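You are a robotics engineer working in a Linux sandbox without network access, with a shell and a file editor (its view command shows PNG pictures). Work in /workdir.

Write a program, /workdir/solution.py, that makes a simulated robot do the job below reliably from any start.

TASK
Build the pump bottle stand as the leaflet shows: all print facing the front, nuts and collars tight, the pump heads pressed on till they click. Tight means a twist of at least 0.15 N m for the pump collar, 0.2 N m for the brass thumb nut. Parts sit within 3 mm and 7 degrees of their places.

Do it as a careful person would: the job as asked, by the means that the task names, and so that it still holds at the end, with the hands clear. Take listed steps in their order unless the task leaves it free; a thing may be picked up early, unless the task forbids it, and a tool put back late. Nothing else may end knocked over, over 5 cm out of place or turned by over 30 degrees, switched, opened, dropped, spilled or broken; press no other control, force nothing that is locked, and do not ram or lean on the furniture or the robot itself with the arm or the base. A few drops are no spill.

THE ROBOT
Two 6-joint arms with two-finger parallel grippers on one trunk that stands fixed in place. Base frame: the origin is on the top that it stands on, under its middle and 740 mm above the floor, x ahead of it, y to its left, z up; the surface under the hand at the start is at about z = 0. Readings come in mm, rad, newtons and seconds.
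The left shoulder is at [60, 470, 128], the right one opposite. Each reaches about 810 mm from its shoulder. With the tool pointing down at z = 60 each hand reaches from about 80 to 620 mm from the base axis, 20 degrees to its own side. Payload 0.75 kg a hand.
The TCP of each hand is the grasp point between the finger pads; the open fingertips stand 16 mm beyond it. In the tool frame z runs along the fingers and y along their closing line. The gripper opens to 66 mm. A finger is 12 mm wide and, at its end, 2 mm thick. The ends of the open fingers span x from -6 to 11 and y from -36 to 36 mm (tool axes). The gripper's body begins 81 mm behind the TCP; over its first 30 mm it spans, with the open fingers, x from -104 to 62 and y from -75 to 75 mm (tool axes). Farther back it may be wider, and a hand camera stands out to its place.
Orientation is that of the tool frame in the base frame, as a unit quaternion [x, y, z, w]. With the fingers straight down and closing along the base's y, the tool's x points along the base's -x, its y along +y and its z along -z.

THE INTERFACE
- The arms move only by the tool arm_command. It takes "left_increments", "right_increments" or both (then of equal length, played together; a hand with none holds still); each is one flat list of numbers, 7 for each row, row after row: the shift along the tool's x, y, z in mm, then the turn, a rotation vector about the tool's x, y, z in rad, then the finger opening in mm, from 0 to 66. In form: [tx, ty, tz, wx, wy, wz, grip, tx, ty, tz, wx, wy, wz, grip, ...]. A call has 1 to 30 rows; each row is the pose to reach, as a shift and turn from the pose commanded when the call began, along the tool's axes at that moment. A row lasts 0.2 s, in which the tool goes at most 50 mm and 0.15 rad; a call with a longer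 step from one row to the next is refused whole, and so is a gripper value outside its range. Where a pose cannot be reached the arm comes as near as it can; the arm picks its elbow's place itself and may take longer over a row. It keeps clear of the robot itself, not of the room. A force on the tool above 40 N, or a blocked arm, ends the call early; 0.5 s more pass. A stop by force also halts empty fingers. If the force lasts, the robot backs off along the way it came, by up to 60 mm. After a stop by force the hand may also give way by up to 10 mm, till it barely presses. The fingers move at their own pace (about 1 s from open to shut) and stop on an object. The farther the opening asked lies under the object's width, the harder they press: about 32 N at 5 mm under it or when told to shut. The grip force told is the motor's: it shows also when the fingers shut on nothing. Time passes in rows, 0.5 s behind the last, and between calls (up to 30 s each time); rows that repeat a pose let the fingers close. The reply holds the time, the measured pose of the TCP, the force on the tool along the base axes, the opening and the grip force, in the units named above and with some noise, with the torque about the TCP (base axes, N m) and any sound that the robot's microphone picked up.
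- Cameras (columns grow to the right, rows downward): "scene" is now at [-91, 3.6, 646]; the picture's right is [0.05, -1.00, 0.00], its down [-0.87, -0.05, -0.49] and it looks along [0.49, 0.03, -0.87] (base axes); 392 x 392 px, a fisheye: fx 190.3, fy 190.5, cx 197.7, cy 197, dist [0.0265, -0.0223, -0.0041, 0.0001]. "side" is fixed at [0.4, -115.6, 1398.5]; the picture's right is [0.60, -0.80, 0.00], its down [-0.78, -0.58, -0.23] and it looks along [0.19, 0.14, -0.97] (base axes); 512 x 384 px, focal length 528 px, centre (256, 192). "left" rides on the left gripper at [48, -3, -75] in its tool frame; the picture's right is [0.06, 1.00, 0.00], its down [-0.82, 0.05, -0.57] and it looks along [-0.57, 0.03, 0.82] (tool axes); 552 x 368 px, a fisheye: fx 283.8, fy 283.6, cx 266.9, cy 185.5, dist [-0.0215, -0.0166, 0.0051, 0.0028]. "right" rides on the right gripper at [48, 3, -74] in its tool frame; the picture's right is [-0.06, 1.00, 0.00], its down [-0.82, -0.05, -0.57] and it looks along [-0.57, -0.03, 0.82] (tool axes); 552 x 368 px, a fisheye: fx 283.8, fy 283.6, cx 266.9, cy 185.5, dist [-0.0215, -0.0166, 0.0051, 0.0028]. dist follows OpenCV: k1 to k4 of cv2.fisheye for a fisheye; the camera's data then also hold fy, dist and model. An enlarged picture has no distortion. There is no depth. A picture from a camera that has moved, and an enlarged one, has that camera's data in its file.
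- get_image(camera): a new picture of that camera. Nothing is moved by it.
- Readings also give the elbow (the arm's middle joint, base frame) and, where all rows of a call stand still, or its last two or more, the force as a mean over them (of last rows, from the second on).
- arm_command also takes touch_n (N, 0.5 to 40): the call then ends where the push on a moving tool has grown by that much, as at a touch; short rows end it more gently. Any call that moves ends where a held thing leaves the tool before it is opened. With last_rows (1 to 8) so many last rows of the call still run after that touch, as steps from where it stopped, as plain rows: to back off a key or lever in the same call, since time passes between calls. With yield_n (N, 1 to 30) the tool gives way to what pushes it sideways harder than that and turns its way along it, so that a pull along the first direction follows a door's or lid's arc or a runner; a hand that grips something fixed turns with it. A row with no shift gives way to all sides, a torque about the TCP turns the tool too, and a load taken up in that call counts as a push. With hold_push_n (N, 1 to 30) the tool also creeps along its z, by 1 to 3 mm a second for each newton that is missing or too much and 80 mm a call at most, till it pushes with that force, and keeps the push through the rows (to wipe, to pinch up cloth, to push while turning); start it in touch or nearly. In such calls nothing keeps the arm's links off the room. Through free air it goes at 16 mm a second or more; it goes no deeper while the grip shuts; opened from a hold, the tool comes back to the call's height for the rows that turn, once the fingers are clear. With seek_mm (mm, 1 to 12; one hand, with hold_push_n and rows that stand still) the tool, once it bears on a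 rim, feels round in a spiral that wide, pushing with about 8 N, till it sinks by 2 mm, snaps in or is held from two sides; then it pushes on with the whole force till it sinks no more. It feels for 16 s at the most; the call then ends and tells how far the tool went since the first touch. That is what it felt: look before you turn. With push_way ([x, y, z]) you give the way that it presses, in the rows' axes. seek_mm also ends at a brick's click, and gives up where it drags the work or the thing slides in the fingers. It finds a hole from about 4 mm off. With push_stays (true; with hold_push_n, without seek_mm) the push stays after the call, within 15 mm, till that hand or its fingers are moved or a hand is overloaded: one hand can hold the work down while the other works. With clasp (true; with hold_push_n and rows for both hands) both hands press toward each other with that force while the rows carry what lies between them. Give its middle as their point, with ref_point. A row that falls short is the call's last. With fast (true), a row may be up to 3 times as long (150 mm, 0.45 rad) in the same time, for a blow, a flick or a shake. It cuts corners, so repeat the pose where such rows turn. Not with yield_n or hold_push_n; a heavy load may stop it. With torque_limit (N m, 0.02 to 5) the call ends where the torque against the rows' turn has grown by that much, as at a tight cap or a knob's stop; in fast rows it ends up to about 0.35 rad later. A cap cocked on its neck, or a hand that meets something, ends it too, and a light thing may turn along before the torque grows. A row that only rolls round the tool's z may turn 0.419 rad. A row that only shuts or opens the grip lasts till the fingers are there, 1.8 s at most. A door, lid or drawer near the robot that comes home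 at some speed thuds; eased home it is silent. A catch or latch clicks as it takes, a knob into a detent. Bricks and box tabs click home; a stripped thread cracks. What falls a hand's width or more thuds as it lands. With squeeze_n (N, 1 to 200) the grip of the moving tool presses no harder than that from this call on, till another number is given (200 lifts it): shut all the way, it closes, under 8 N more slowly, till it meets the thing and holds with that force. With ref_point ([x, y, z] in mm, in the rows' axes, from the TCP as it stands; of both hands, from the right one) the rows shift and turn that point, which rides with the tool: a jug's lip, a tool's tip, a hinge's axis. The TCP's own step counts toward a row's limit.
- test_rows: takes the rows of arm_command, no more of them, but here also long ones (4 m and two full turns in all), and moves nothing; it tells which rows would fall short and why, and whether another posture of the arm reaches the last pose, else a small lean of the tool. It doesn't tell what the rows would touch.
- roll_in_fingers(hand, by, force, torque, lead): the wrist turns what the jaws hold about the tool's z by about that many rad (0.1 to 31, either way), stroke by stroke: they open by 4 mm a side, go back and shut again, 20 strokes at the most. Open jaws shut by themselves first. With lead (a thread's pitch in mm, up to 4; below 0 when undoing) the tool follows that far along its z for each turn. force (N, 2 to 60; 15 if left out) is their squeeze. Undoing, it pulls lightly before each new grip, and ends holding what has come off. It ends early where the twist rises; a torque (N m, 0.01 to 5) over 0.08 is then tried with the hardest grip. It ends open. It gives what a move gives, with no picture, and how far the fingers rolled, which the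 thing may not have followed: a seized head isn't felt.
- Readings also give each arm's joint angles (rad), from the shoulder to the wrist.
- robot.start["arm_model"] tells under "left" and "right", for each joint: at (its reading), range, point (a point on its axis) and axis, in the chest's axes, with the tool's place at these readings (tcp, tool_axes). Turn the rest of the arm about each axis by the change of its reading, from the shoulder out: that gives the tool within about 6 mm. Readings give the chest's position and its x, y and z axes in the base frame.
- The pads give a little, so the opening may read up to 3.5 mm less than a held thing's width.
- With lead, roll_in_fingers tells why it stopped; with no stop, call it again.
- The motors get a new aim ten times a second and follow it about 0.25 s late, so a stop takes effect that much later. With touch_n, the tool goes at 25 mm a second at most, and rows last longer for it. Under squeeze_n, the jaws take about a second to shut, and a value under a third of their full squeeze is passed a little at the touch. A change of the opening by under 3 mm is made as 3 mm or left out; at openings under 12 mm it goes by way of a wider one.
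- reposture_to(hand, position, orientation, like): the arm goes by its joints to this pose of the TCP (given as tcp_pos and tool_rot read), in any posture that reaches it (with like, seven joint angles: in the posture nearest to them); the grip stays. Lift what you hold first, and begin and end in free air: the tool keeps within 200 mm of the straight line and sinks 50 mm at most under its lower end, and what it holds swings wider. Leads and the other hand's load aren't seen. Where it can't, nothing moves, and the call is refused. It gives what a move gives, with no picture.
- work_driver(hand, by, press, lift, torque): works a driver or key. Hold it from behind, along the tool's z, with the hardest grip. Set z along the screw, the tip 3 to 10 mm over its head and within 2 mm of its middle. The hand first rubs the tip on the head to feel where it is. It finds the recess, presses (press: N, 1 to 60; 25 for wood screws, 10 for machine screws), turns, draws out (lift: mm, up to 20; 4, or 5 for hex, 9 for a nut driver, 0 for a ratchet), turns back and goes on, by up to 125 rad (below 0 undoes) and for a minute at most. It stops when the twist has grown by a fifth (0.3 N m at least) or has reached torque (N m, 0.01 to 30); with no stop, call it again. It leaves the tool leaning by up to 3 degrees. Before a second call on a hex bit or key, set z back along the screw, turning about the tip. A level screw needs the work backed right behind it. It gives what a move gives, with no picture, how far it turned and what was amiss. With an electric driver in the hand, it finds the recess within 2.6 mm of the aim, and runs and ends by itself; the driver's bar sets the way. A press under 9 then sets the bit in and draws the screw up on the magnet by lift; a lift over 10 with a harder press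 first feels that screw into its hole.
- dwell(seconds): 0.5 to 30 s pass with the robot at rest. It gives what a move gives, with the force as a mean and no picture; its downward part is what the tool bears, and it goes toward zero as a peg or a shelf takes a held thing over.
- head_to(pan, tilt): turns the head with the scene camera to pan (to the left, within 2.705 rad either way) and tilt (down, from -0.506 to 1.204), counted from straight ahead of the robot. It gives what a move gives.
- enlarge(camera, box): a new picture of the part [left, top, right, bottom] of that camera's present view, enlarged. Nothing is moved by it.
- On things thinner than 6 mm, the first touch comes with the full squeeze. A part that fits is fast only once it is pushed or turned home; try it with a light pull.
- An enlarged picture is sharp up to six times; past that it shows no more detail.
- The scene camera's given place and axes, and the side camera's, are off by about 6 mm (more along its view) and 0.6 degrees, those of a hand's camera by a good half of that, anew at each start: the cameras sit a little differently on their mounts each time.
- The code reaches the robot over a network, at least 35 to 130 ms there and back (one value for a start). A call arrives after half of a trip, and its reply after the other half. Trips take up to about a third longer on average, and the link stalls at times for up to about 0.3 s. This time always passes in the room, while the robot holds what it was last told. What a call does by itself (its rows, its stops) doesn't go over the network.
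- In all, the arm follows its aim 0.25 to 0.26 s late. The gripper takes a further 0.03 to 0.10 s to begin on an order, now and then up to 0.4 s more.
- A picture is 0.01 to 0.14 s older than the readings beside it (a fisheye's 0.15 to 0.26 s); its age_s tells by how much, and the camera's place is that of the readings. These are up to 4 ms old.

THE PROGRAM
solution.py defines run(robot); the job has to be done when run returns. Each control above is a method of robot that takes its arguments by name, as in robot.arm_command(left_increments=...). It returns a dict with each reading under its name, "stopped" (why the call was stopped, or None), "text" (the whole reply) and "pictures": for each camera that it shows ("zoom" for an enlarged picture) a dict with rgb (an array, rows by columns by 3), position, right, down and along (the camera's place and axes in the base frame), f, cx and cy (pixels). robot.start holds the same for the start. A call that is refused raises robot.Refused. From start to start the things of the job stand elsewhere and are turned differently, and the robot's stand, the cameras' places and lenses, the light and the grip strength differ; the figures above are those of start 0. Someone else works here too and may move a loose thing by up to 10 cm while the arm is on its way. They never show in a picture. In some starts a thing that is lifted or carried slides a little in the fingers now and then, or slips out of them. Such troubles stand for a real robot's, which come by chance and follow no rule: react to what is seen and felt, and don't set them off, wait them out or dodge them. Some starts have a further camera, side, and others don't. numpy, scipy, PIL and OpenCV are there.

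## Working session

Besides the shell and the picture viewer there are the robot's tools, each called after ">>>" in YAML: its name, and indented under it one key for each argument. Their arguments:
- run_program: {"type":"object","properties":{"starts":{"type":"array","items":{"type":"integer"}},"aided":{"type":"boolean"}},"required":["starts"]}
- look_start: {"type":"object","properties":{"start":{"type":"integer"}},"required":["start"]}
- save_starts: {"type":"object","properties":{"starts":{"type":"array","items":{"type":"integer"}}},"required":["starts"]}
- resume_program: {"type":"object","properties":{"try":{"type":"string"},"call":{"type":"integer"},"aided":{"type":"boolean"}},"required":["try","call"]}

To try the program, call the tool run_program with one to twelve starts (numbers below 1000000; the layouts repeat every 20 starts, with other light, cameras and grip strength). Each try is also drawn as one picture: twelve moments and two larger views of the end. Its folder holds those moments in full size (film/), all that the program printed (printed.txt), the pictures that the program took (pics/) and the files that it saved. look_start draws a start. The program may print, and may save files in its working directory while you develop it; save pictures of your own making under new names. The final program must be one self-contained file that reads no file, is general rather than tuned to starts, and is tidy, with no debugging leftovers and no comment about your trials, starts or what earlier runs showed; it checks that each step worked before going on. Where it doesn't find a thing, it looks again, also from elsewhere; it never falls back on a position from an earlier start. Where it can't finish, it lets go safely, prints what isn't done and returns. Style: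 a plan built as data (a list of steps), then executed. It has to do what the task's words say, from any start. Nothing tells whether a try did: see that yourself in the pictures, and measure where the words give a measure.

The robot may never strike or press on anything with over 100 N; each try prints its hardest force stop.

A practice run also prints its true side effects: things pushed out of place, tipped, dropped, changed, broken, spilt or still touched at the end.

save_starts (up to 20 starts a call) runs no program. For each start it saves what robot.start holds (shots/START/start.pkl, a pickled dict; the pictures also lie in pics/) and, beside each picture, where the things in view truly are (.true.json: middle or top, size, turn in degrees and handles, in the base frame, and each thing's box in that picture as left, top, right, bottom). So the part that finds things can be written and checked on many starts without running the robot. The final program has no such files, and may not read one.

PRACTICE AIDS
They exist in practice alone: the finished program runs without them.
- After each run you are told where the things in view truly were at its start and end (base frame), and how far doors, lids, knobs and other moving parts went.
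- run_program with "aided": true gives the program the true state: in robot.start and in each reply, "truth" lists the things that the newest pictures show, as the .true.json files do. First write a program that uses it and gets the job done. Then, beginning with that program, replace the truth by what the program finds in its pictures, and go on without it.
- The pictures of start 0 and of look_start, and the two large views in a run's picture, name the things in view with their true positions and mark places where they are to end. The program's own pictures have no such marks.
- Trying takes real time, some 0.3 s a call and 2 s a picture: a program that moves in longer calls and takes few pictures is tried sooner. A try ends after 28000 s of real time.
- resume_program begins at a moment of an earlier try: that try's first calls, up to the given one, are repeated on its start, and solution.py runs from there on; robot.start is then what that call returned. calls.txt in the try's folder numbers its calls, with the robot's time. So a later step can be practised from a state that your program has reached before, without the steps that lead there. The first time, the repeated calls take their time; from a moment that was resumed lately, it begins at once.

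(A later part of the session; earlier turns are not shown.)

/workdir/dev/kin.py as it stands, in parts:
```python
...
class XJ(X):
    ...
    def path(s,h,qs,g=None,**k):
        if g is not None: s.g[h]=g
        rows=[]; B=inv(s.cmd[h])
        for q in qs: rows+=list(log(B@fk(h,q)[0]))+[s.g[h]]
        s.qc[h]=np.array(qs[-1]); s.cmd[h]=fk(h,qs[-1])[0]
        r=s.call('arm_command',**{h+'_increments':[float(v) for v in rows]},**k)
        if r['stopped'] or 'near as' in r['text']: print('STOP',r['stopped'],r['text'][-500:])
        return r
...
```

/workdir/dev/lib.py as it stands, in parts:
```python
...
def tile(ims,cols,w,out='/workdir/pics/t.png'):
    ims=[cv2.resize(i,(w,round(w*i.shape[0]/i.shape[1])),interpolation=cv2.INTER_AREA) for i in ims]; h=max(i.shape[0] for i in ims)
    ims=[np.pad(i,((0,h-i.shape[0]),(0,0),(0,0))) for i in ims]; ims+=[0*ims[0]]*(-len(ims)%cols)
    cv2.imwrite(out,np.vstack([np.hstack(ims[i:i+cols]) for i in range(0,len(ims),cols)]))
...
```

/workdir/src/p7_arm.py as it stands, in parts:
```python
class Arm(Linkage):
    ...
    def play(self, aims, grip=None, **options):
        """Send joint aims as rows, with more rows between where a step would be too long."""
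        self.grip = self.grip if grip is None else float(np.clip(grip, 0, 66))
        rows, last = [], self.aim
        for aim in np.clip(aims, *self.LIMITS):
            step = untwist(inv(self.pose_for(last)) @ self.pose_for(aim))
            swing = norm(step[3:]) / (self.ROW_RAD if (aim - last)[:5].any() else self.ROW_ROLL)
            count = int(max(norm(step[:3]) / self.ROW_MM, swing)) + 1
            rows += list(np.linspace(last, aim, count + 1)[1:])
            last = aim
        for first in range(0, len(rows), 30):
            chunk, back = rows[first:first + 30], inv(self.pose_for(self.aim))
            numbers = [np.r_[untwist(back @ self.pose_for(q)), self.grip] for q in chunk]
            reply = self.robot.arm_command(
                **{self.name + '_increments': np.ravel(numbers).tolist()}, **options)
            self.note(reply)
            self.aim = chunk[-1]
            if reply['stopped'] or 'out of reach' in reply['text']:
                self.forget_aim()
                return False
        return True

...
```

>>> run_program:
  starts: [1000,1001,1002,1003,1004,1005,1006,1007,1008,1009,1010,1011]

```text
start 1000: the program ran to its end; ended at 1614 s after 842 calls; force stops 1, the hardest at 40 N; side effects: none; picture: runs/054_start1000/film.png
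truly, at the start (base frame, mm): bottle stand middle [267.0, 8.0, 62.0], turned 158.0 degrees; shampoo bottle middle [380.0, 325.0, 65.0], turned -93.0 degrees; shampoo sign middle [201.0, 266.0, 17.0], turned -93.0 degrees; pump body middle [393.0, -185.0, 72.0], turned -89.0 degrees; conditioner bottle middle [375.0, 241.0, 65.0], turned -93.0 degrees; conditioner sign middle [209.0, 406.0, 17.0], turned -93.0 degrees; pump body middle [394.0, -255.0, 72.0], turned -89.0 degrees; body wash bottle middle [385.0, 409.0, 65.0], turned -93.0 degrees; body wash sign middle [205.0, 336.0, 17.0], turned -93.0 degrees; pump body middle [395.0, -325.0, 72.0], turned -89.0 degrees; locking bar middle [280.0, 331.0, 18.0], turned -93.0 degrees; pump collar middle [258.0, -187.0, 13.0], turned -89.0 degrees; pump head middle [317.0, -186.0, 17.0], turned -89.0 degrees; pump collar middle [259.0, -257.0, 13.0], turned -89.0 degrees; pump head middle [318.0, -256.0, 17.0], turned -89.0 degrees; pump collar middle [260.0, -327.0, 13.0], turned -89.0 degrees
truly, at the end (base frame, mm): bottle stand middle [245.0, -3.0, 62.0], turned 159.0 degrees; shampoo bottle middle [303.0, -25.0, 69.0], turned 158.0 degrees; shampoo sign middle [317.0, 10.0, 21.0], turned 159.0 degrees; conditioner bottle middle [245.0, -3.0, 69.0], turned 158.0 degrees; conditioner sign middle [258.0, 33.0, 21.0], turned 159.0 degrees; pump body middle [244.0, -2.0, 96.0], turned -52.0 degrees; body wash bottle middle [187.0, 20.0, 69.0], turned 158.0 degrees; body wash sign middle [201.0, 56.0, 21.0], turned 159.0 degrees; pump body middle [187.0, 20.0, 96.0], turned -52.0 degrees; locking bar middle [244.0, -2.0, 110.0], turned -21.0 degrees; pump collar middle [303.0, -25.0, 128.0], turned -88.0 degrees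; pump head middle [248.0, 8.0, 162.0], turned 159.0 degrees; pump collar middle [245.0, -3.0, 128.0], turned -30.0 degrees; pump head middle [307.0, -15.0, 163.0], turned 159.0 degrees; pump collar middle [187.0, 20.0, 128.0], turned -29.0 degrees; pump head middle [191.0, 31.0, 162.0], turned 158.0 degrees
Done.

start 1001: the program ran to its end; ended at 1083 s after 532 calls; force stops 4, the hardest at 40 N; side effects: none; picture: runs/054_start1001/film.png
truly, at the start (base frame, mm): bottle stand middle [326.0, 76.0, 62.0], turned -119.0 degrees; shampoo bottle middle [400.0, 385.0, 65.0], turned 72.0 degrees; shampoo sign middle [217.0, 309.0, 17.0], turned -90.0 degrees; pump body middle [440.0, -150.0, 72.0], turned -90.0 degrees; conditioner bottle middle [396.0, 267.0, 65.0], turned 171.0 degrees; conditioner sign middle [218.0, 449.0, 17.0], turned -90.0 degrees; pump body middle [440.0, -220.0, 72.0], turned -90.0 degrees; body wash bottle middle [393.0, 462.0, 65.0], turned -90.0 degrees; body wash sign middle [218.0, 379.0, 17.0], turned -90.0 degrees; pump body middle [440.0, -290.0, 72.0], turned -90.0 degrees; locking bar middle [293.0, 379.0, 18.0], turned -90.0 degrees; pump collar middle [305.0, -150.0, 13.0], turned -90.0 degrees; pump head middle [364.0, -150.0, 17.0], turned -90.0 degrees; pump collar middle [305.0, -220.0, 13.0], turned -90.0 degrees; pump head middle [364.0, -220.0, 17.0], turned -90.0 degrees; pump collar middle [305.0, -290.0, 13.0], turned -90.0 degrees
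truly, at the end (base frame, mm): bottle stand middle [285.0, -13.0, 62.0], turned 157.0 degrees; shampoo bottle middle [342.0, -37.0, 69.0], turned 158.0 degrees; shampoo sign middle [356.0, -2.0, 21.0], turned 157.0 degrees; pump body middle [430.0, -169.0, 72.0], turned -80.0 degrees; conditioner bottle middle [284.0, -13.0, 69.0], turned 157.0 degrees; conditioner sign middle [299.0, 22.0, 21.0], turned 157.0 degrees; pump body middle [436.0, -239.0, 72.0], turned -83.0 degrees; body wash bottle middle [227.0, 10.0, 69.0], turned 157.0 degrees; body wash sign middle [242.0, 46.0, 21.0], turned 157.0 degrees; pump body middle [442.0, -309.0, 72.0], turned -88.0 degrees; locking bar middle [284.0, -12.0, 111.0], turned -23.0 degrees; pump collar middle [295.0, -182.0, 13.0], turned -84.0 degrees; pump head middle [354.0, -176.0, 17.0], turned -84.0 degrees; pump collar middle [301.0, -252.0, 13.0], turned -84.0 degrees; pump head middle [361.0, -246.0, 17.0], turned -84.0 degrees; pump collar middle [308.0, -322.0, 13.0], turned -84.0 degrees
stand: the right arm was stopped on its way
left thumb nut: the left thumb nut is not where it was seen
left thumb nut: the left thumb nut is not seen on its thread
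left thumb nut: the left thumb nut does not sit right
left thumb nut: the right arm was stopped on its way
left thumb nut: the right arm was stopped on its way
left thumb nut: the right arm was stopped on its way
right hand: the right arm was stopped on its way
right hand: the right arm was stopped on its way
Not done: left thumb nut, right thumb nut, shampoo pump body, conditioner pump body, body wash pump body, shampoo pump collar, conditioner pump collar, body wash pump collar, shampoo pump head, conditioner pump head, body wash pump head

start 1002: the program ran to its end; ended at 2013 s after 932 calls; force stops 2, the hardest at 40 N; side effects: none; picture: runs/054_start1002/film.png
truly, at the start (base frame, mm): bottle stand middle [307.0, -96.0, 62.0], turned -93.0 degrees; shampoo bottle middle [396.0, 245.0, 65.0], turned -83.0 degrees; shampoo sign middle [232.0, 153.0, 17.0], turned -83.0 degrees; pump body middle [440.0, -300.0, 72.0], turned -90.0 degrees; conditioner bottle middle [389.0, 177.0, 65.0], turned -83.0 degrees; conditioner sign middle [214.0, 292.0, 17.0], turned -83.0 degrees; pump body middle [440.0, -370.0, 72.0], turned -90.0 degrees; body wash bottle middle [386.0, 328.0, 65.0], turned -83.0 degrees; body wash sign middle [223.0, 223.0, 17.0], turned -83.0 degrees; pump body middle [440.0, -440.0, 72.0], turned -90.0 degrees; locking bar middle [297.0, 232.0, 18.0], turned -83.0 degrees; pump collar middle [305.0, -300.0, 13.0], turned -90.0 degrees; pump head middle [364.0, -300.0, 17.0], turned -90.0 degrees; pump collar middle [305.0, -370.0, 13.0], turned -90.0 degrees; pump head middle [364.0, -370.0, 17.0], turned -90.0 degrees; pump collar middle [305.0, -440.0, 13.0], turned -90.0 degrees
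truly, at the end (base frame, mm): bottle stand middle [240.0, -5.0, 62.0], turned 160.0 degrees; shampoo bottle middle [298.0, -27.0, 69.0], turned 159.0 degrees; shampoo sign middle [312.0, 9.0, 21.0], turned 160.0 degrees; conditioner bottle middle [240.0, -5.0, 69.0], turned 159.0 degrees; conditioner sign middle [253.0, 30.0, 21.0], turned 160.0 degrees; pump body middle [240.0, -5.0, 96.0], turned -32.0 degrees; body wash bottle middle [182.0, 16.0, 69.0], turned 158.0 degrees; body wash sign middle [195.0, 52.0, 21.0], turned 160.0 degrees; pump body middle [182.0, 17.0, 96.0], turned -23.0 degrees; locking bar middle [239.0, -5.0, 110.0], turned -20.0 degrees; pump collar middle [298.0, -27.0, 128.0], turned -92.0 degrees; pump head middle [302.0, -17.0, 162.0], turned 160.0 degrees; pump collar middle [182.0, 16.0, 128.0], turned -30.0 degrees; pump head middle [244.0, 5.0, 162.0], turned 160.0 degrees; pump collar middle [240.0, -5.0, 128.0], turned -28.0 degrees; pump head middle [363.0, -440.0, 17.0], turned -90.0 degrees
stand: the right arm was stopped on its way
stand: the right arm was stopped on its way
left thumb nut: the left thumb nut is not where it was seen
right thumb nut: the right thumb nut is not where it was seen
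body wash pump head: the body wash pump head is out of reach
body wash pump head: the body wash pump head is out of reach
body wash pump head: the body wash pump head is out of reach
body wash pump head: the body wash pump head is out of reach
body wash pump head: the body wash pump head is out of reach
body wash pump head: the body wash pump head is out of reach
Not done: body wash pump head

start 1003: the program ran to its end; ended at 1697 s after 829 calls; force stops 0; side effects: none; picture: runs/054_start1003/film.png
truly, at the start (base frame, mm): bottle stand middle [258.0, 15.0, 62.0], turned -86.0 degrees; shampoo bottle middle [383.0, 330.0, 65.0], turned -91.0 degrees; shampoo sign middle [207.0, 263.0, 17.0], turned -91.0 degrees; pump body middle [390.0, -200.0, 72.0], turned -90.0 degrees; conditioner bottle middle [382.0, 246.0, 65.0], turned -91.0 degrees; conditioner sign middle [209.0, 403.0, 17.0], turned -91.0 degrees; pump body middle [390.0, -270.0, 72.0], turned -90.0 degrees; body wash bottle middle [384.0, 414.0, 65.0], turned -91.0 degrees; body wash sign middle [208.0, 333.0, 17.0], turned -91.0 degrees; pump body middle [390.0, -340.0, 72.0], turned -90.0 degrees; locking bar middle [283.0, 332.0, 18.0], turned -91.0 degrees; pump collar middle [255.0, -200.0, 13.0], turned -90.0 degrees; pump head middle [314.0, -200.0, 17.0], turned -90.0 degrees; pump collar middle [255.0, -270.0, 13.0], turned -90.0 degrees; pump head middle [314.0, -270.0, 17.0], turned -90.0 degrees; pump collar middle [255.0, -340.0, 13.0], turned -90.0 degrees
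truly, at the end (base frame, mm): bottle stand middle [244.0, 0.0, 62.0], turned 158.0 degrees; shampoo bottle middle [302.0, -23.0, 69.0], turned 157.0 degrees; shampoo sign middle [316.0, 12.0, 21.0], turned 158.0 degrees; conditioner bottle middle [244.0, 0.0, 69.0], turned 157.0 degrees; conditioner sign middle [258.0, 35.0, 21.0], turned 158.0 degrees; pump body middle [243.0, 0.0, 96.0], turned -52.0 degrees; body wash bottle middle [186.0, 24.0, 69.0], turned 157.0 degrees; body wash sign middle [201.0, 59.0, 21.0], turned 158.0 degrees; pump body middle [186.0, 24.0, 96.0], turned -52.0 degrees; locking bar middle [244.0, 0.0, 110.0], turned -22.0 degrees; pump collar middle [244.0, 0.0, 128.0], turned -31.0 degrees; pump head middle [191.0, 34.0, 162.0], turned 158.0 degrees; pump collar middle [302.0, -23.0, 128.0], turned -30.0 degrees; pump head middle [248.0, 10.0, 163.0], turned 158.0 degrees; pump collar middle [186.0, 23.0, 128.0], turned -31.0 degrees; pump head middle [306.0, -13.0, 162.0], turned 158.0 degrees
Done.

start 1004: the program ran to its end; ended at 1821 s after 888 calls; force stops 2, the hardest at 42 N; side effects: none; picture: runs/054_start1004/film.png
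truly, at the start (base frame, mm): bottle stand middle [288.0, 33.0, 62.0], turned -91.0 degrees; shampoo bottle middle [425.0, 325.0, 65.0], turned -90.0 degrees; shampoo sign middle [250.0, 255.0, 17.0], turned -90.0 degrees; pump body middle [440.0, -200.0, 72.0], turned -90.0 degrees; conditioner bottle middle [426.0, 261.0, 65.0], turned 22.0 degrees; conditioner sign middle [250.0, 395.0, 17.0], turned -90.0 degrees; pump body middle [440.0, -270.0, 72.0], turned -90.0 degrees; body wash bottle middle [425.0, 409.0, 65.0], turned -90.0 degrees; body wash sign middle [250.0, 325.0, 17.0], turned -90.0 degrees; pump body middle [440.0, -340.0, 72.0], turned -90.0 degrees; locking bar middle [325.0, 325.0, 18.0], turned -90.0 degrees; pump collar middle [305.0, -200.0, 13.0], turned -90.0 degrees; pump head middle [364.0, -200.0, 17.0], turned -90.0 degrees; pump collar middle [305.0, -270.0, 13.0], turned -90.0 degrees; pump head middle [364.0, -270.0, 17.0], turned -90.0 degrees; pump collar middle [305.0, -340.0, 13.0], turned -90.0 degrees
truly, at the end (base frame, mm): bottle stand middle [239.0, 4.0, 62.0], turned 159.0 degrees; shampoo bottle middle [297.0, -18.0, 69.0], turned 159.0 degrees; shampoo sign middle [310.0, 18.0, 21.0], turned 159.0 degrees; pump body middle [297.0, -17.0, 96.0], turned -68.0 degrees; conditioner bottle middle [238.0, 4.0, 69.0], turned 159.0 degrees; conditioner sign middle [252.0, 40.0, 21.0], turned 159.0 degrees; pump body middle [238.0, 4.0, 96.0], turned -52.0 degrees; body wash bottle middle [180.0, 26.0, 69.0], turned 159.0 degrees; body wash sign middle [194.0, 62.0, 21.0], turned 159.0 degrees; pump body middle [180.0, 26.0, 96.0], turned -38.0 degrees; locking bar middle [238.0, 4.0, 110.0], turned -21.0 degrees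; pump collar middle [297.0, -18.0, 128.0], turned -30.0 degrees; pump head middle [300.0, -7.0, 163.0], turned 159.0 degrees; pump collar middle [238.0, 4.0, 128.0], turned -28.0 degrees; pump head middle [242.0, 14.0, 163.0], turned 159.0 degrees; pump collar middle [180.0, 26.0, 128.0], turned -30.0 degrees
conditioner bottle: the conditioner bottle is not seen on the stand
right thumb nut: the right arm was stopped while lining up
right thumb nut: the right arm was stopped while lining up
Done.

start 1005: the program ran to its end; ended at 1754 s after 920 calls; force stops 2, the hardest at 40 N; side effects: none; picture: runs/054_start1005/film.png
truly, at the start (base frame, mm): bottle stand middle [297.0, 18.0, 62.0], turned -61.0 degrees; shampoo bottle middle [408.0, 341.0, 65.0], turned -71.0 degrees; shampoo sign middle [223.0, 253.0, 17.0], turned -88.0 degrees; pump body middle [440.0, -200.0, 72.0], turned -90.0 degrees; conditioner bottle middle [398.0, 245.0, 65.0], turned -88.0 degrees; conditioner sign middle [218.0, 393.0, 17.0], turned -88.0 degrees; pump body middle [440.0, -270.0, 72.0], turned -90.0 degrees; body wash bottle middle [393.0, 413.0, 65.0], turned -88.0 degrees; body wash sign middle [220.0, 323.0, 17.0], turned -88.0 degrees; pump body middle [440.0, -340.0, 72.0], turned -90.0 degrees; locking bar middle [295.0, 326.0, 18.0], turned -88.0 degrees; pump collar middle [305.0, -200.0, 13.0], turned -90.0 degrees; pump head middle [364.0, -200.0, 17.0], turned -90.0 degrees; pump collar middle [305.0, -270.0, 13.0], turned -90.0 degrees; pump head middle [364.0, -270.0, 17.0], turned -90.0 degrees; pump collar middle [305.0, -340.0, 13.0], turned -90.0 degrees
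truly, at the end (base frame, mm): bottle stand middle [236.0, 5.0, 62.0], turned 160.0 degrees; shampoo bottle middle [294.0, -17.0, 69.0], turned 159.0 degrees; shampoo sign middle [308.0, 19.0, 21.0], turned 160.0 degrees; pump body middle [294.0, -16.0, 96.0], turned -55.0 degrees; conditioner bottle middle [236.0, 5.0, 69.0], turned 159.0 degrees; conditioner sign middle [250.0, 41.0, 21.0], turned 160.0 degrees; pump body middle [236.0, 5.0, 96.0], turned -52.0 degrees; body wash bottle middle [178.0, 26.0, 69.0], turned 159.0 degrees; body wash sign middle [191.0, 62.0, 21.0], turned 160.0 degrees; pump body middle [178.0, 27.0, 96.0], turned -36.0 degrees; locking bar middle [236.0, 6.0, 110.0], turned -20.0 degrees; pump collar middle [294.0, -17.0, 128.0], turned -33.0 degrees; pump head middle [298.0, -6.0, 163.0], turned 160.0 degrees; pump collar middle [236.0, 5.0, 128.0], turned -31.0 degrees; pump head middle [239.0, 15.0, 163.0], turned 161.0 degrees; pump collar middle [178.0, 26.0, 128.0], turned -28.0 degrees
stand: the left arm was stopped on its way
Done.

start 1006: the program ran to its end; ended at 1704 s after 825 calls; force stops 0; side effects: none; picture: runs/054_start1006/film.png
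truly, at the start (base frame, mm): bottle stand middle [341.0, 9.0, 62.0], turned -99.0 degrees; shampoo bottle middle [413.0, 327.0, 65.0], turned -91.0 degrees; shampoo sign middle [237.0, 260.0, 17.0], turned -91.0 degrees; pump body middle [440.0, -200.0, 72.0], turned -90.0 degrees; conditioner bottle middle [412.0, 243.0, 65.0], turned -91.0 degrees; conditioner sign middle [239.0, 399.0, 17.0], turned -91.0 degrees; pump body middle [440.0, -270.0, 72.0], turned -90.0 degrees; body wash bottle middle [415.0, 411.0, 65.0], turned -91.0 degrees; body wash sign middle [238.0, 329.0, 17.0], turned -91.0 degrees; pump body middle [440.0, -340.0, 72.0], turned -90.0 degrees; locking bar middle [313.0, 328.0, 18.0], turned -91.0 degrees; pump collar middle [305.0, -200.0, 13.0], turned -90.0 degrees; pump head middle [364.0, -200.0, 17.0], turned -90.0 degrees; pump collar middle [305.0, -270.0, 13.0], turned -90.0 degrees; pump head middle [364.0, -270.0, 17.0], turned -90.0 degrees; pump collar middle [305.0, -340.0, 13.0], turned -90.0 degrees
truly, at the end (base frame, mm): bottle stand middle [242.0, 2.0, 62.0], turned 160.0 degrees; shampoo bottle middle [300.0, -20.0, 69.0], turned 159.0 degrees; shampoo sign middle [314.0, 17.0, 21.0], turned 160.0 degrees; pump body middle [242.0, 3.0, 96.0], turned -53.0 degrees; conditioner bottle middle [242.0, 2.0, 69.0], turned 159.0 degrees; conditioner sign middle [255.0, 38.0, 21.0], turned 160.0 degrees; pump body middle [300.0, -20.0, 96.0], turned -52.0 degrees; body wash bottle middle [184.0, 23.0, 69.0], turned 159.0 degrees; body wash sign middle [197.0, 60.0, 21.0], turned 160.0 degrees; pump body middle [184.0, 24.0, 96.0], turned -39.0 degrees; locking bar middle [242.0, 2.0, 110.0], turned -20.0 degrees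; pump collar middle [300.0, -20.0, 128.0], turned -29.0 degrees; pump head middle [304.0, -10.0, 162.0], turned 159.0 degrees; pump collar middle [242.0, 2.0, 128.0], turned -28.0 degrees; pump head middle [246.0, 13.0, 162.0], turned 159.0 degrees; pump collar middle [184.0, 23.0, 128.0], turned -28.0 degrees
Done.

start 1007: the program ran to its end; ended at 1836 s after 899 calls; force stops 0; side effects: none; picture: runs/054_start1007/film.png
truly, at the start (base frame, mm): bottle stand middle [334.0, 21.0, 62.0], turned -79.0 degrees; shampoo bottle middle [408.0, 325.0, 65.0], turned -93.0 degrees; shampoo sign middle [229.0, 265.0, 17.0], turned -93.0 degrees; pump body middle [440.0, -200.0, 72.0], turned -90.0 degrees; conditioner bottle middle [403.0, 241.0, 65.0], turned -93.0 degrees; conditioner sign middle [238.0, 405.0, 17.0], turned -93.0 degrees; pump body middle [440.0, -270.0, 72.0], turned -90.0 degrees; body wash bottle middle [413.0, 409.0, 65.0], turned -93.0 degrees; body wash sign middle [234.0, 335.0, 17.0], turned -93.0 degrees; pump body middle [440.0, -340.0, 72.0], turned -90.0 degrees; locking bar middle [308.0, 331.0, 18.0], turned -93.0 degrees; pump collar middle [305.0, -200.0, 13.0], turned -90.0 degrees; pump head middle [364.0, -200.0, 17.0], turned -90.0 degrees; pump collar middle [305.0, -270.0, 13.0], turned -90.0 degrees; pump head middle [364.0, -270.0, 17.0], turned -90.0 degrees; pump collar middle [305.0, -340.0, 13.0], turned -90.0 degrees
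truly, at the end (base frame, mm): bottle stand middle [248.0, -2.0, 62.0], turned 159.0 degrees; shampoo bottle middle [306.0, -24.0, 69.0], turned 159.0 degrees; shampoo sign middle [320.0, 12.0, 21.0], turned 159.0 degrees; pump body middle [306.0, -24.0, 96.0], turned -54.0 degrees; conditioner bottle middle [248.0, -2.0, 69.0], turned 159.0 degrees; conditioner sign middle [262.0, 33.0, 21.0], turned 159.0 degrees; pump body middle [248.0, -2.0, 96.0], turned -52.0 degrees; body wash bottle middle [190.0, 20.0, 69.0], turned 158.0 degrees; body wash sign middle [204.0, 56.0, 21.0], turned 159.0 degrees; pump body middle [191.0, 21.0, 96.0], turned -32.0 degrees; locking bar middle [248.0, -2.0, 110.0], turned -21.0 degrees; pump collar middle [306.0, -24.0, 128.0], turned -30.0 degrees; pump head middle [310.0, -14.0, 163.0], turned 159.0 degrees; pump collar middle [248.0, -2.0, 128.0], turned -30.0 degrees; pump head middle [252.0, 8.0, 163.0], turned 159.0 degrees; pump collar middle [190.0, 20.0, 128.0], turned -46.0 degrees
Done.

start 1008: the program ran to its end; ended at 1652 s after 818 calls; force stops 0; side effects: none; picture: runs/054_start1008/film.png
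truly, at the start (base frame, mm): bottle stand middle [331.0, 15.0, 62.0], turned -143.0 degrees; shampoo bottle middle [387.0, 332.0, 65.0], turned 111.0 degrees; shampoo sign middle [231.0, 257.0, 17.0], turned -89.0 degrees; pump body middle [440.0, -200.0, 72.0], turned -90.0 degrees; conditioner bottle middle [417.0, 225.0, 65.0], turned -33.0 degrees; conditioner sign middle [230.0, 397.0, 17.0], turned -89.0 degrees; pump body middle [440.0, -270.0, 72.0], turned -90.0 degrees; body wash bottle middle [404.0, 413.0, 65.0], turned -89.0 degrees; body wash sign middle [231.0, 327.0, 17.0], turned -89.0 degrees; pump body middle [440.0, -340.0, 72.0], turned -90.0 degrees; locking bar middle [306.0, 328.0, 18.0], turned -89.0 degrees; pump collar middle [305.0, -200.0, 13.0], turned -90.0 degrees; pump head middle [364.0, -200.0, 17.0], turned -90.0 degrees; pump collar middle [305.0, -270.0, 13.0], turned -90.0 degrees; pump head middle [364.0, -270.0, 17.0], turned -90.0 degrees; pump collar middle [305.0, -340.0, 13.0], turned -90.0 degrees
truly, at the end (base frame, mm): bottle stand middle [235.0, -6.0, 62.0], turned 160.0 degrees; shampoo bottle middle [294.0, -27.0, 69.0], turned 159.0 degrees; shampoo sign middle [307.0, 9.0, 21.0], turned 160.0 degrees; pump body middle [235.0, -6.0, 96.0], turned -52.0 degrees; conditioner bottle middle [235.0, -6.0, 69.0], turned 159.0 degrees; conditioner sign middle [248.0, 30.0, 21.0], turned 160.0 degrees; pump body middle [294.0, -27.0, 96.0], turned -53.0 degrees; body wash bottle middle [177.0, 16.0, 69.0], turned 158.0 degrees; body wash sign middle [191.0, 52.0, 21.0], turned 160.0 degrees; pump body middle [178.0, 16.0, 96.0], turned -36.0 degrees; locking bar middle [235.0, -6.0, 110.0], turned -21.0 degrees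; pump collar middle [294.0, -27.0, 128.0], turned -29.0 degrees; pump head middle [298.0, -17.0, 163.0], turned 160.0 degrees; pump collar middle [235.0, -6.0, 128.0], turned -29.0 degrees; pump head middle [181.0, 26.0, 163.0], turned 159.0 degrees; pump collar middle [177.0, 16.0, 128.0], turned -30.0 degrees
Done.

start 1009: the program ran to its end; ended at 1760 s after 866 calls; force stops 0; side effects: none; picture: runs/054_start1009/film.png
truly, at the start (base frame, mm): bottle stand middle [341.0, 5.0, 62.0], turned 28.0 degrees; shampoo bottle middle [417.0, 315.0, 65.0], turned -92.0 degrees; shampoo sign middle [240.0, 251.0, 17.0], turned -92.0 degrees; pump body middle [440.0, -200.0, 72.0], turned -90.0 degrees; conditioner bottle middle [403.0, 228.0, 65.0], turned 83.0 degrees; conditioner sign middle [244.0, 391.0, 17.0], turned -92.0 degrees; pump body middle [440.0, -270.0, 72.0], turned -90.0 degrees; body wash bottle middle [419.0, 399.0, 65.0], turned -92.0 degrees; body wash sign middle [242.0, 321.0, 17.0], turned -92.0 degrees; pump body middle [440.0, -340.0, 72.0], turned -90.0 degrees; locking bar middle [317.0, 318.0, 18.0], turned -92.0 degrees; pump collar middle [305.0, -200.0, 13.0], turned -90.0 degrees; pump head middle [364.0, -200.0, 17.0], turned -90.0 degrees; pump collar middle [305.0, -270.0, 13.0], turned -90.0 degrees; pump head middle [364.0, -270.0, 17.0], turned -90.0 degrees; pump collar middle [305.0, -340.0, 13.0], turned -90.0 degrees
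truly, at the end (base frame, mm): bottle stand middle [246.0, -2.0, 62.0], turned 158.0 degrees; shampoo bottle middle [303.0, -26.0, 69.0], turned 157.0 degrees; shampoo sign middle [317.0, 10.0, 21.0], turned 158.0 degrees; pump body middle [246.0, -2.0, 96.0], turned -52.0 degrees; conditioner bottle middle [246.0, -2.0, 69.0], turned 157.0 degrees; conditioner sign middle [261.0, 33.0, 21.0], turned 157.0 degrees; body wash bottle middle [188.0, 21.0, 69.0], turned 157.0 degrees; body wash sign middle [203.0, 57.0, 21.0], turned 158.0 degrees; pump body middle [189.0, 21.0, 96.0], turned -37.0 degrees; locking bar middle [246.0, -2.0, 110.0], turned -22.0 degrees; pump collar middle [303.0, -26.0, 128.0], turned -93.0 degrees; pump head middle [307.0, -16.0, 163.0], turned 158.0 degrees; pump collar middle [246.0, -2.0, 128.0], turned -75.0 degrees; pump head middle [250.0, 8.0, 162.0], turned 158.0 degrees; pump collar middle [188.0, 21.0, 128.0], turned -30.0 degrees; pump head middle [193.0, 32.0, 162.0], turned 159.0 degrees
left thumb nut: the left thumb nut is not where it was seen
Done.

start 1010: the program ran to its end; ended at 1681 s after 837 calls; force stops 0; side effects: none; picture: runs/054_start1010/film.png
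truly, at the start (base frame, mm): bottle stand middle [267.0, 33.0, 62.0], turned 148.0 degrees; shampoo bottle middle [432.0, 336.0, 65.0], turned -91.0 degrees; shampoo sign middle [256.0, 268.0, 17.0], turned -91.0 degrees; pump body middle [440.0, -200.0, 72.0], turned -90.0 degrees; conditioner bottle middle [431.0, 252.0, 65.0], turned -91.0 degrees; conditioner sign middle [258.0, 408.0, 17.0], turned -91.0 degrees; pump body middle [440.0, -270.0, 72.0], turned -90.0 degrees; body wash bottle middle [434.0, 420.0, 65.0], turned -91.0 degrees; body wash sign middle [257.0, 338.0, 17.0], turned -91.0 degrees; pump body middle [440.0, -340.0, 72.0], turned -90.0 degrees; locking bar middle [332.0, 337.0, 18.0], turned -91.0 degrees; pump collar middle [305.0, -200.0, 13.0], turned -90.0 degrees; pump head middle [364.0, -200.0, 17.0], turned -90.0 degrees; pump collar middle [305.0, -270.0, 13.0], turned -90.0 degrees; pump head middle [364.0, -270.0, 17.0], turned -90.0 degrees; pump collar middle [305.0, -340.0, 13.0], turned -90.0 degrees
truly, at the end (base frame, mm): bottle stand middle [242.0, 2.0, 62.0], turned 162.0 degrees; shampoo bottle middle [300.0, -18.0, 69.0], turned 162.0 degrees; shampoo sign middle [313.0, 19.0, 21.0], turned 162.0 degrees; pump body middle [242.0, 2.0, 96.0], turned -56.0 degrees; conditioner bottle middle [242.0, 2.0, 69.0], turned 161.0 degrees; conditioner sign middle [254.0, 38.0, 21.0], turned 162.0 degrees; pump body middle [300.0, -18.0, 96.0], turned -58.0 degrees; body wash bottle middle [183.0, 21.0, 69.0], turned 161.0 degrees; body wash sign middle [195.0, 58.0, 21.0], turned 162.0 degrees; pump body middle [183.0, 22.0, 96.0], turned -35.0 degrees; locking bar middle [243.0, 2.0, 110.0], turned -18.0 degrees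; pump collar middle [300.0, -18.0, 128.0], turned -27.0 degrees; pump head middle [304.0, -8.0, 162.0], turned 162.0 degrees; pump collar middle [242.0, 2.0, 128.0], turned -29.0 degrees; pump head middle [246.0, 12.0, 162.0], turned 161.0 degrees; pump collar middle [183.0, 21.0, 128.0], turned -25.0 degrees
locking bar: the left arm was stopped on its way
Done.

start 1011: the program ran to its end; ended at 1673 s after 813 calls; force stops 0; side effects: none; picture: runs/054_start1011/film.png
truly, at the start (base frame, mm): bottle stand middle [262.0, -11.0, 62.0], turned 179.0 degrees; shampoo bottle middle [440.0, 342.0, 65.0], turned 147.0 degrees; shampoo sign middle [250.0, 255.0, 17.0], turned -90.0 degrees; pump body middle [440.0, -200.0, 72.0], turned -90.0 degrees; conditioner bottle middle [425.0, 241.0, 65.0], turned -90.0 degrees; conditioner sign middle [250.0, 395.0, 17.0], turned -90.0 degrees; pump body middle [440.0, -270.0, 72.0], turned -90.0 degrees; body wash bottle middle [425.0, 409.0, 65.0], turned -90.0 degrees; body wash sign middle [250.0, 325.0, 17.0], turned -90.0 degrees; pump body middle [440.0, -340.0, 72.0], turned -90.0 degrees; locking bar middle [325.0, 325.0, 18.0], turned -90.0 degrees; pump collar middle [305.0, -200.0, 13.0], turned -90.0 degrees; pump head middle [364.0, -200.0, 17.0], turned -90.0 degrees; pump collar middle [305.0, -270.0, 13.0], turned -90.0 degrees; pump head middle [364.0, -270.0, 17.0], turned -90.0 degrees; pump collar middle [305.0, -340.0, 13.0], turned -90.0 degrees
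truly, at the end (base frame, mm): bottle stand middle [239.0, 0.0, 62.0], turned 159.0 degrees; shampoo bottle middle [297.0, -22.0, 69.0], turned 159.0 degrees; shampoo sign middle [310.0, 14.0, 21.0], turned 159.0 degrees; pump body middle [297.0, -22.0, 96.0], turned -48.0 degrees; conditioner bottle middle [239.0, 0.0, 69.0], turned 158.0 degrees; conditioner sign middle [253.0, 36.0, 21.0], turned 160.0 degrees; pump body middle [239.0, 0.0, 96.0], turned -56.0 degrees; body wash bottle middle [181.0, 21.0, 69.0], turned 158.0 degrees; pump body middle [181.0, 22.0, 96.0], turned -37.0 degrees; locking bar middle [238.0, 1.0, 110.0], turned -21.0 degrees; pump collar middle [297.0, -22.0, 128.0], turned -30.0 degrees; pump head middle [301.0, -12.0, 163.0], turned 160.0 degrees; pump collar middle [181.0, 21.0, 128.0], turned -32.0 degrees; pump head middle [243.0, 10.0, 163.0], turned 159.0 degrees; pump collar middle [239.0, 0.0, 128.0], turned -59.0 degrees; pump head middle [185.0, 32.0, 162.0], turned 159.0 degrees
Done.
```

```bash
cd /workdir/runs/054_start1001; ls | head; ls pics | wc -l; head -5 calls.txt | cut -c1-300; grep -n -i 'stop\|force\|block' calls.txt | cut -c1-260 | head -30
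```

```text
calls.txt
film
film.png
pics
printed.txt
solution.py
274
1 1.4 s head_to
2 1.5 s get_image
3 3.8 s reposture_to
4 6.3 s reposture_to
5 6.4 s enlarge
```

View /workdir/runs/054_start1001/film.png

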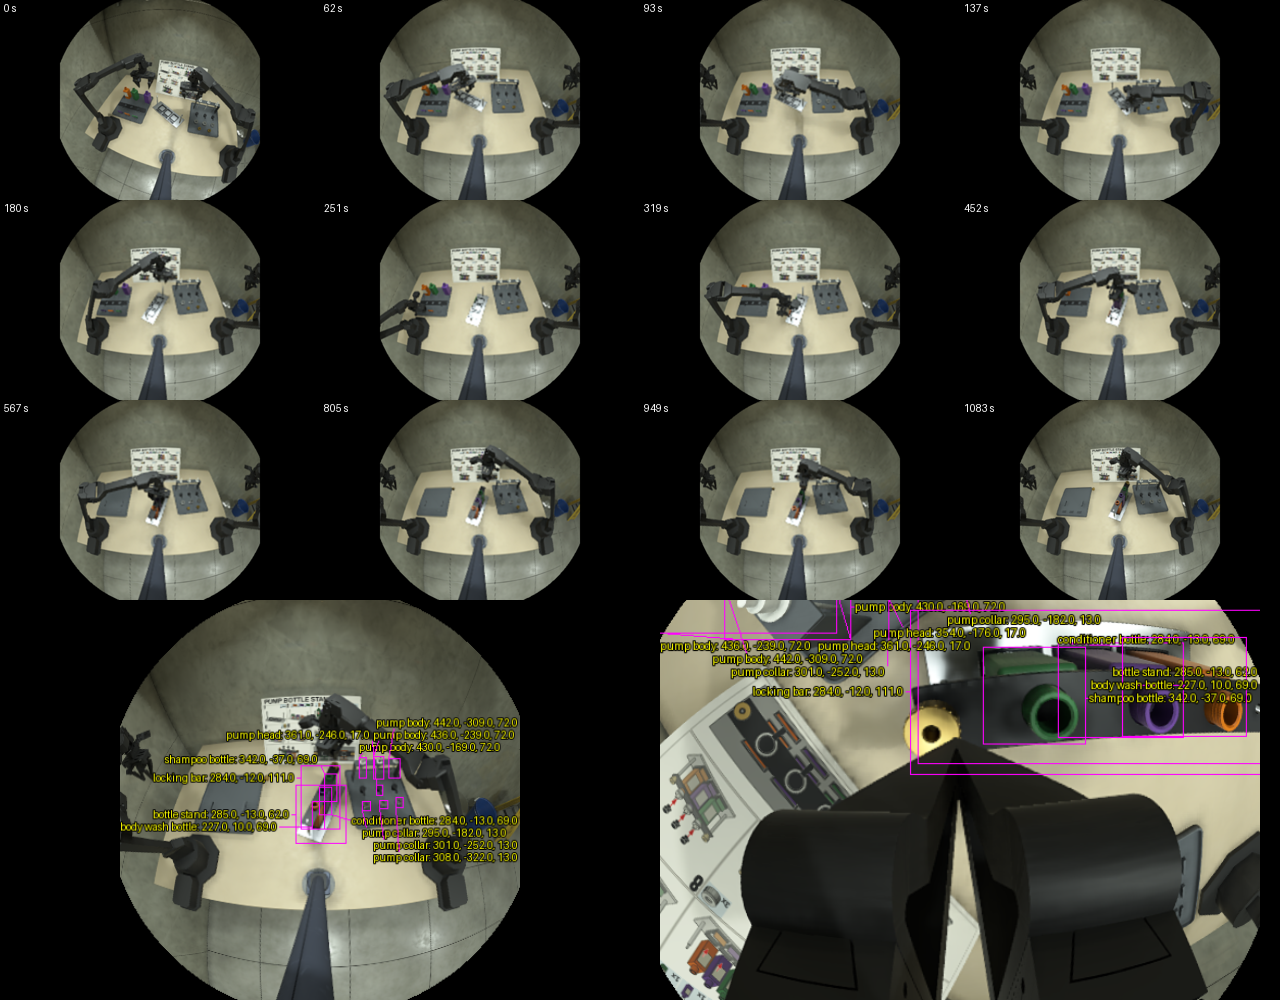

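```bash
cd /workdir/runs/054_start1001; ls pics | grep png | tr '\n' ' ' | cut -c1-3000; echo; cat pics/$(ls pics | grep json | tail -1) | cut -c1-600; tail -150 calls.txt | tr '\n' ';' | sed 's/arm_command/A/g; s/ s / /g'; nproc
```

```text
000_left.png 000_right.png 000_scene.png 000_side.png 002_scene.png 005_zoom.png 006_zoom.png 008_zoom.png 011_left.png 012_left.png 014_left.png 017_zoom.png 020_left.png 024_zoom.png 027_zoom.png 030_right.png 031_zoom.png 033_zoom.png 036_right.png 038_zoom.png 041_right.png 044_zoom.png 047_left.png 058_zoom.png 062_right.png 077_zoom.png 079_zoom.png 089_zoom.png 091_left.png 100_left.png 104_zoom.png 106_zoom.png 112_zoom.png 116_zoom.png 117_zoom.png 119_zoom.png 120_zoom.png 131_zoom.png 136_zoom.png 138_zoom.png 144_zoom.png 147_zoom.png 148_zoom.png 151_zoom.png 152_zoom.png 158_zoom.png 163_zoom.png 165_zoom.png 170_zoom.png 174_zoom.png 175_zoom.png 177_zoom.png 178_zoom.png 189_zoom.png 193_zoom.png 195_zoom.png 204_zoom.png 208_zoom.png 209_zoom.png 211_zoom.png 212_zoom.png 218_zoom.png 222_zoom.png 226_zoom.png 228_zoom.png 234_zoom.png 238_zoom.png 239_zoom.png 241_zoom.png 242_zoom.png 252_zoom.png 257_zoom.png 259_zoom.png 269_zoom.png 272_zoom.png 273_zoom.png 276_zoom.png 277_zoom.png 285_zoom.png 290_left.png 292_left.png 296_left.png 299_left.png 300_zoom.png 302_left.png 303_left.png 310_left.png 315_zoom.png 320_zoom.png 321_zoom.png 322_zoom.png 323_zoom.png 326_zoom.png 330_zoom.png 332_zoom.png 338_zoom.png 341_zoom.png 342_zoom.png 344_zoom.png 345_zoom.png 360_zoom.png 370_zoom.png 376_zoom.png 386_zoom.png 393_zoom.png 403_zoom.png 414_zoom.png 419_zoom.png 421_zoom.png 423_zoom.png 426_zoom.png 428_zoom.png 429_zoom.png 430_zoom.png 433_zoom.png 435_zoom.png 440_zoom.png 444_zoom.png 445_zoom.png 447_zoom.png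 448_zoom.png 460_zoom.png 470_zoom.png 478_zoom.png 489_zoom.png 499_zoom.png 507_zoom.png 515_zoom.png 528_zoom.png 544_zoom.png 549_zoom.png 551_zoom.png 554_zoom.png 556_zoom.png 564_zoom.png 566_zoom.png 567_zoom.png 

{"position": [342.3, -68.1, 235.2], "right": [-0.8592, 0.509, 0.053], "down": [0.4534, 0.7091, 0.54], "along": [0.2373, 0.488, -0.84], "f": 505.0, "cx": 258.9, "cy": 442.2, "age_s": 0.2}
383 812.3 enlarge;384 812.4 enlarge;385 812.5 enlarge;386 829.3 test_rows;387 833.7 A;388 833.8 enlarge;389 835.9 A;390 836.0 enlarge;391 837.1 A;392 838.5 A;393 839.7 A;394 841.4 A;395 841.5 enlarge;396 844.5 A;397 848.5 A;398 848.7 enlarge;399 849.0 enlarge;400 851.9 A;401 852.0 enlarge;402 852.4 enlarge;403 853.4 A;404 854.3 A;405 855.1 A;406 855.9 A;407 862.4 A;408 866.2 A;409 867.2 A;410 868.5 A;411 869.5 A;412 870.7 A;413 874.7 A;414 874.8 enlarge;415 877.1 A;416 878.0 A;417 878.8 A;418 880.2 A;419 888.7 A;420 889.7 A;421 890.9 A;422 895.0 A;423 895.1 enlarge;424 896.8 A;425 897.6 A;426 899.5 A;427 905.9 A;428 907.0 A;429 908.2 A;430 912.2 A;431 912.3 enlarge;432 914.0 A;433 914.9 A;434 915.7 A;435 916.5 A;436 917.4 A;437 919.0 A;438 929.9 A;439 930.9 A;440 932.2 A;441 936.2 A;442 936.3 enlarge;443 938.0 A;444 938.8 A;445 939.7 A;446 941.3 A;447 949.4 A;448 950.5 A;449 951.7 A;450 955.7 A;451 955.9 enlarge;452 957.5 A;453 958.3 A;454 960.1 A;455 969.4 A;456 970.4 A;457 971.6 A;458 975.7 A;459 975.8 enlarge;460 977.5 A;461 978.4 A;462 980.2 A;463 986.7 A;464 987.8 A;465 989.0 A;466 993.0 A;467 993.2 enlarge;468 995.0 A;469 995.8 A;470 996.6 A;471 997.5 A;472 999.3 A;473 1005.1 A;474 1006.1 A;475 1007.4 A;476 1008.8 A;477 1009.7 reposture_to;478 1011.9 A;479 1012.1 enlarge;480 1014.8 A;481 1015.6 A;482 1016.5 A;483 1017.3 A;484 1018.6 A;485 1019.6 A;486 1020.6 A;487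 1021.6 A;488 1022.8 A;489 1023.8 A;490 1024.8 A;491 1025.8 A;492 1026.9 A;493 1028.1 A;494 1029.8 A;495 1029.9 enlarge;496 1031.8 A;497 1032.8 A;498 1033.8 A;499 1039.7 A;500 1039.8 enlarge;501 1046.0 A;502 1046.1 enlarge;503 1048.0 test_rows;504 1049.8 A;505 1050.0 enlarge;506 1051.8 A;507 1051.9 enlarge;508 1053.0 A;509 1054.4 A;510 1055.2 A;511 1056.1 A;512 1057.5 A;513 1059.2 A;514 1059.3 enlarge;515 1062.1 A;516 1062.2 enlarge;517 1063.7 enlarge;518 1066.9 A;519 1068.0 A;520 1069.0 A;521 1070.3 A;522 1071.3 A;523 1072.3 A;524 1073.8 A;525 1074.7 reposture_to;526 1075.9 A;527 1076.9 A;528 1078.0 A;529 1079.4 A;530 1080.3 reposture_to;531 1081.4 A;532 1083.3 A;2
```

```bash
cd /workdir; cat > dev/pp.py <<'E'
import sys,glob,cv2,numpy as np
sys.path.insert(0,'/workdir/dev')
from lib import tile
run=glob.glob(f'/workdir/runs/{sys.argv[1]}*')[0]; cols,w=int(sys.argv[2]),int(sys.argv[3]); ims=[]
for n in sys.argv[4:]:
    f=glob.glob(f'{run}/pics/{int(n):03d}_*.png')[0]; im=cv2.imread(f); im=(255*(im/255.)**.75).astype(np.uint8)
    cv2.putText(im,n,(8,30),0,1,(0,255,255),2); ims.append(im)
tile(ims,cols,w)
E
python dev/pp.py 054_start1001 6 260 047 058 062 077 079 089 091 100 112 292 299 315 320 326 330 342 345 360 370 376 386 393 403 414 419 426 428 430 433 435 440 445 448 460 470 478 489 499 507 515 528 544 549 551 554 556 564 567
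```

```text
(no output)
```

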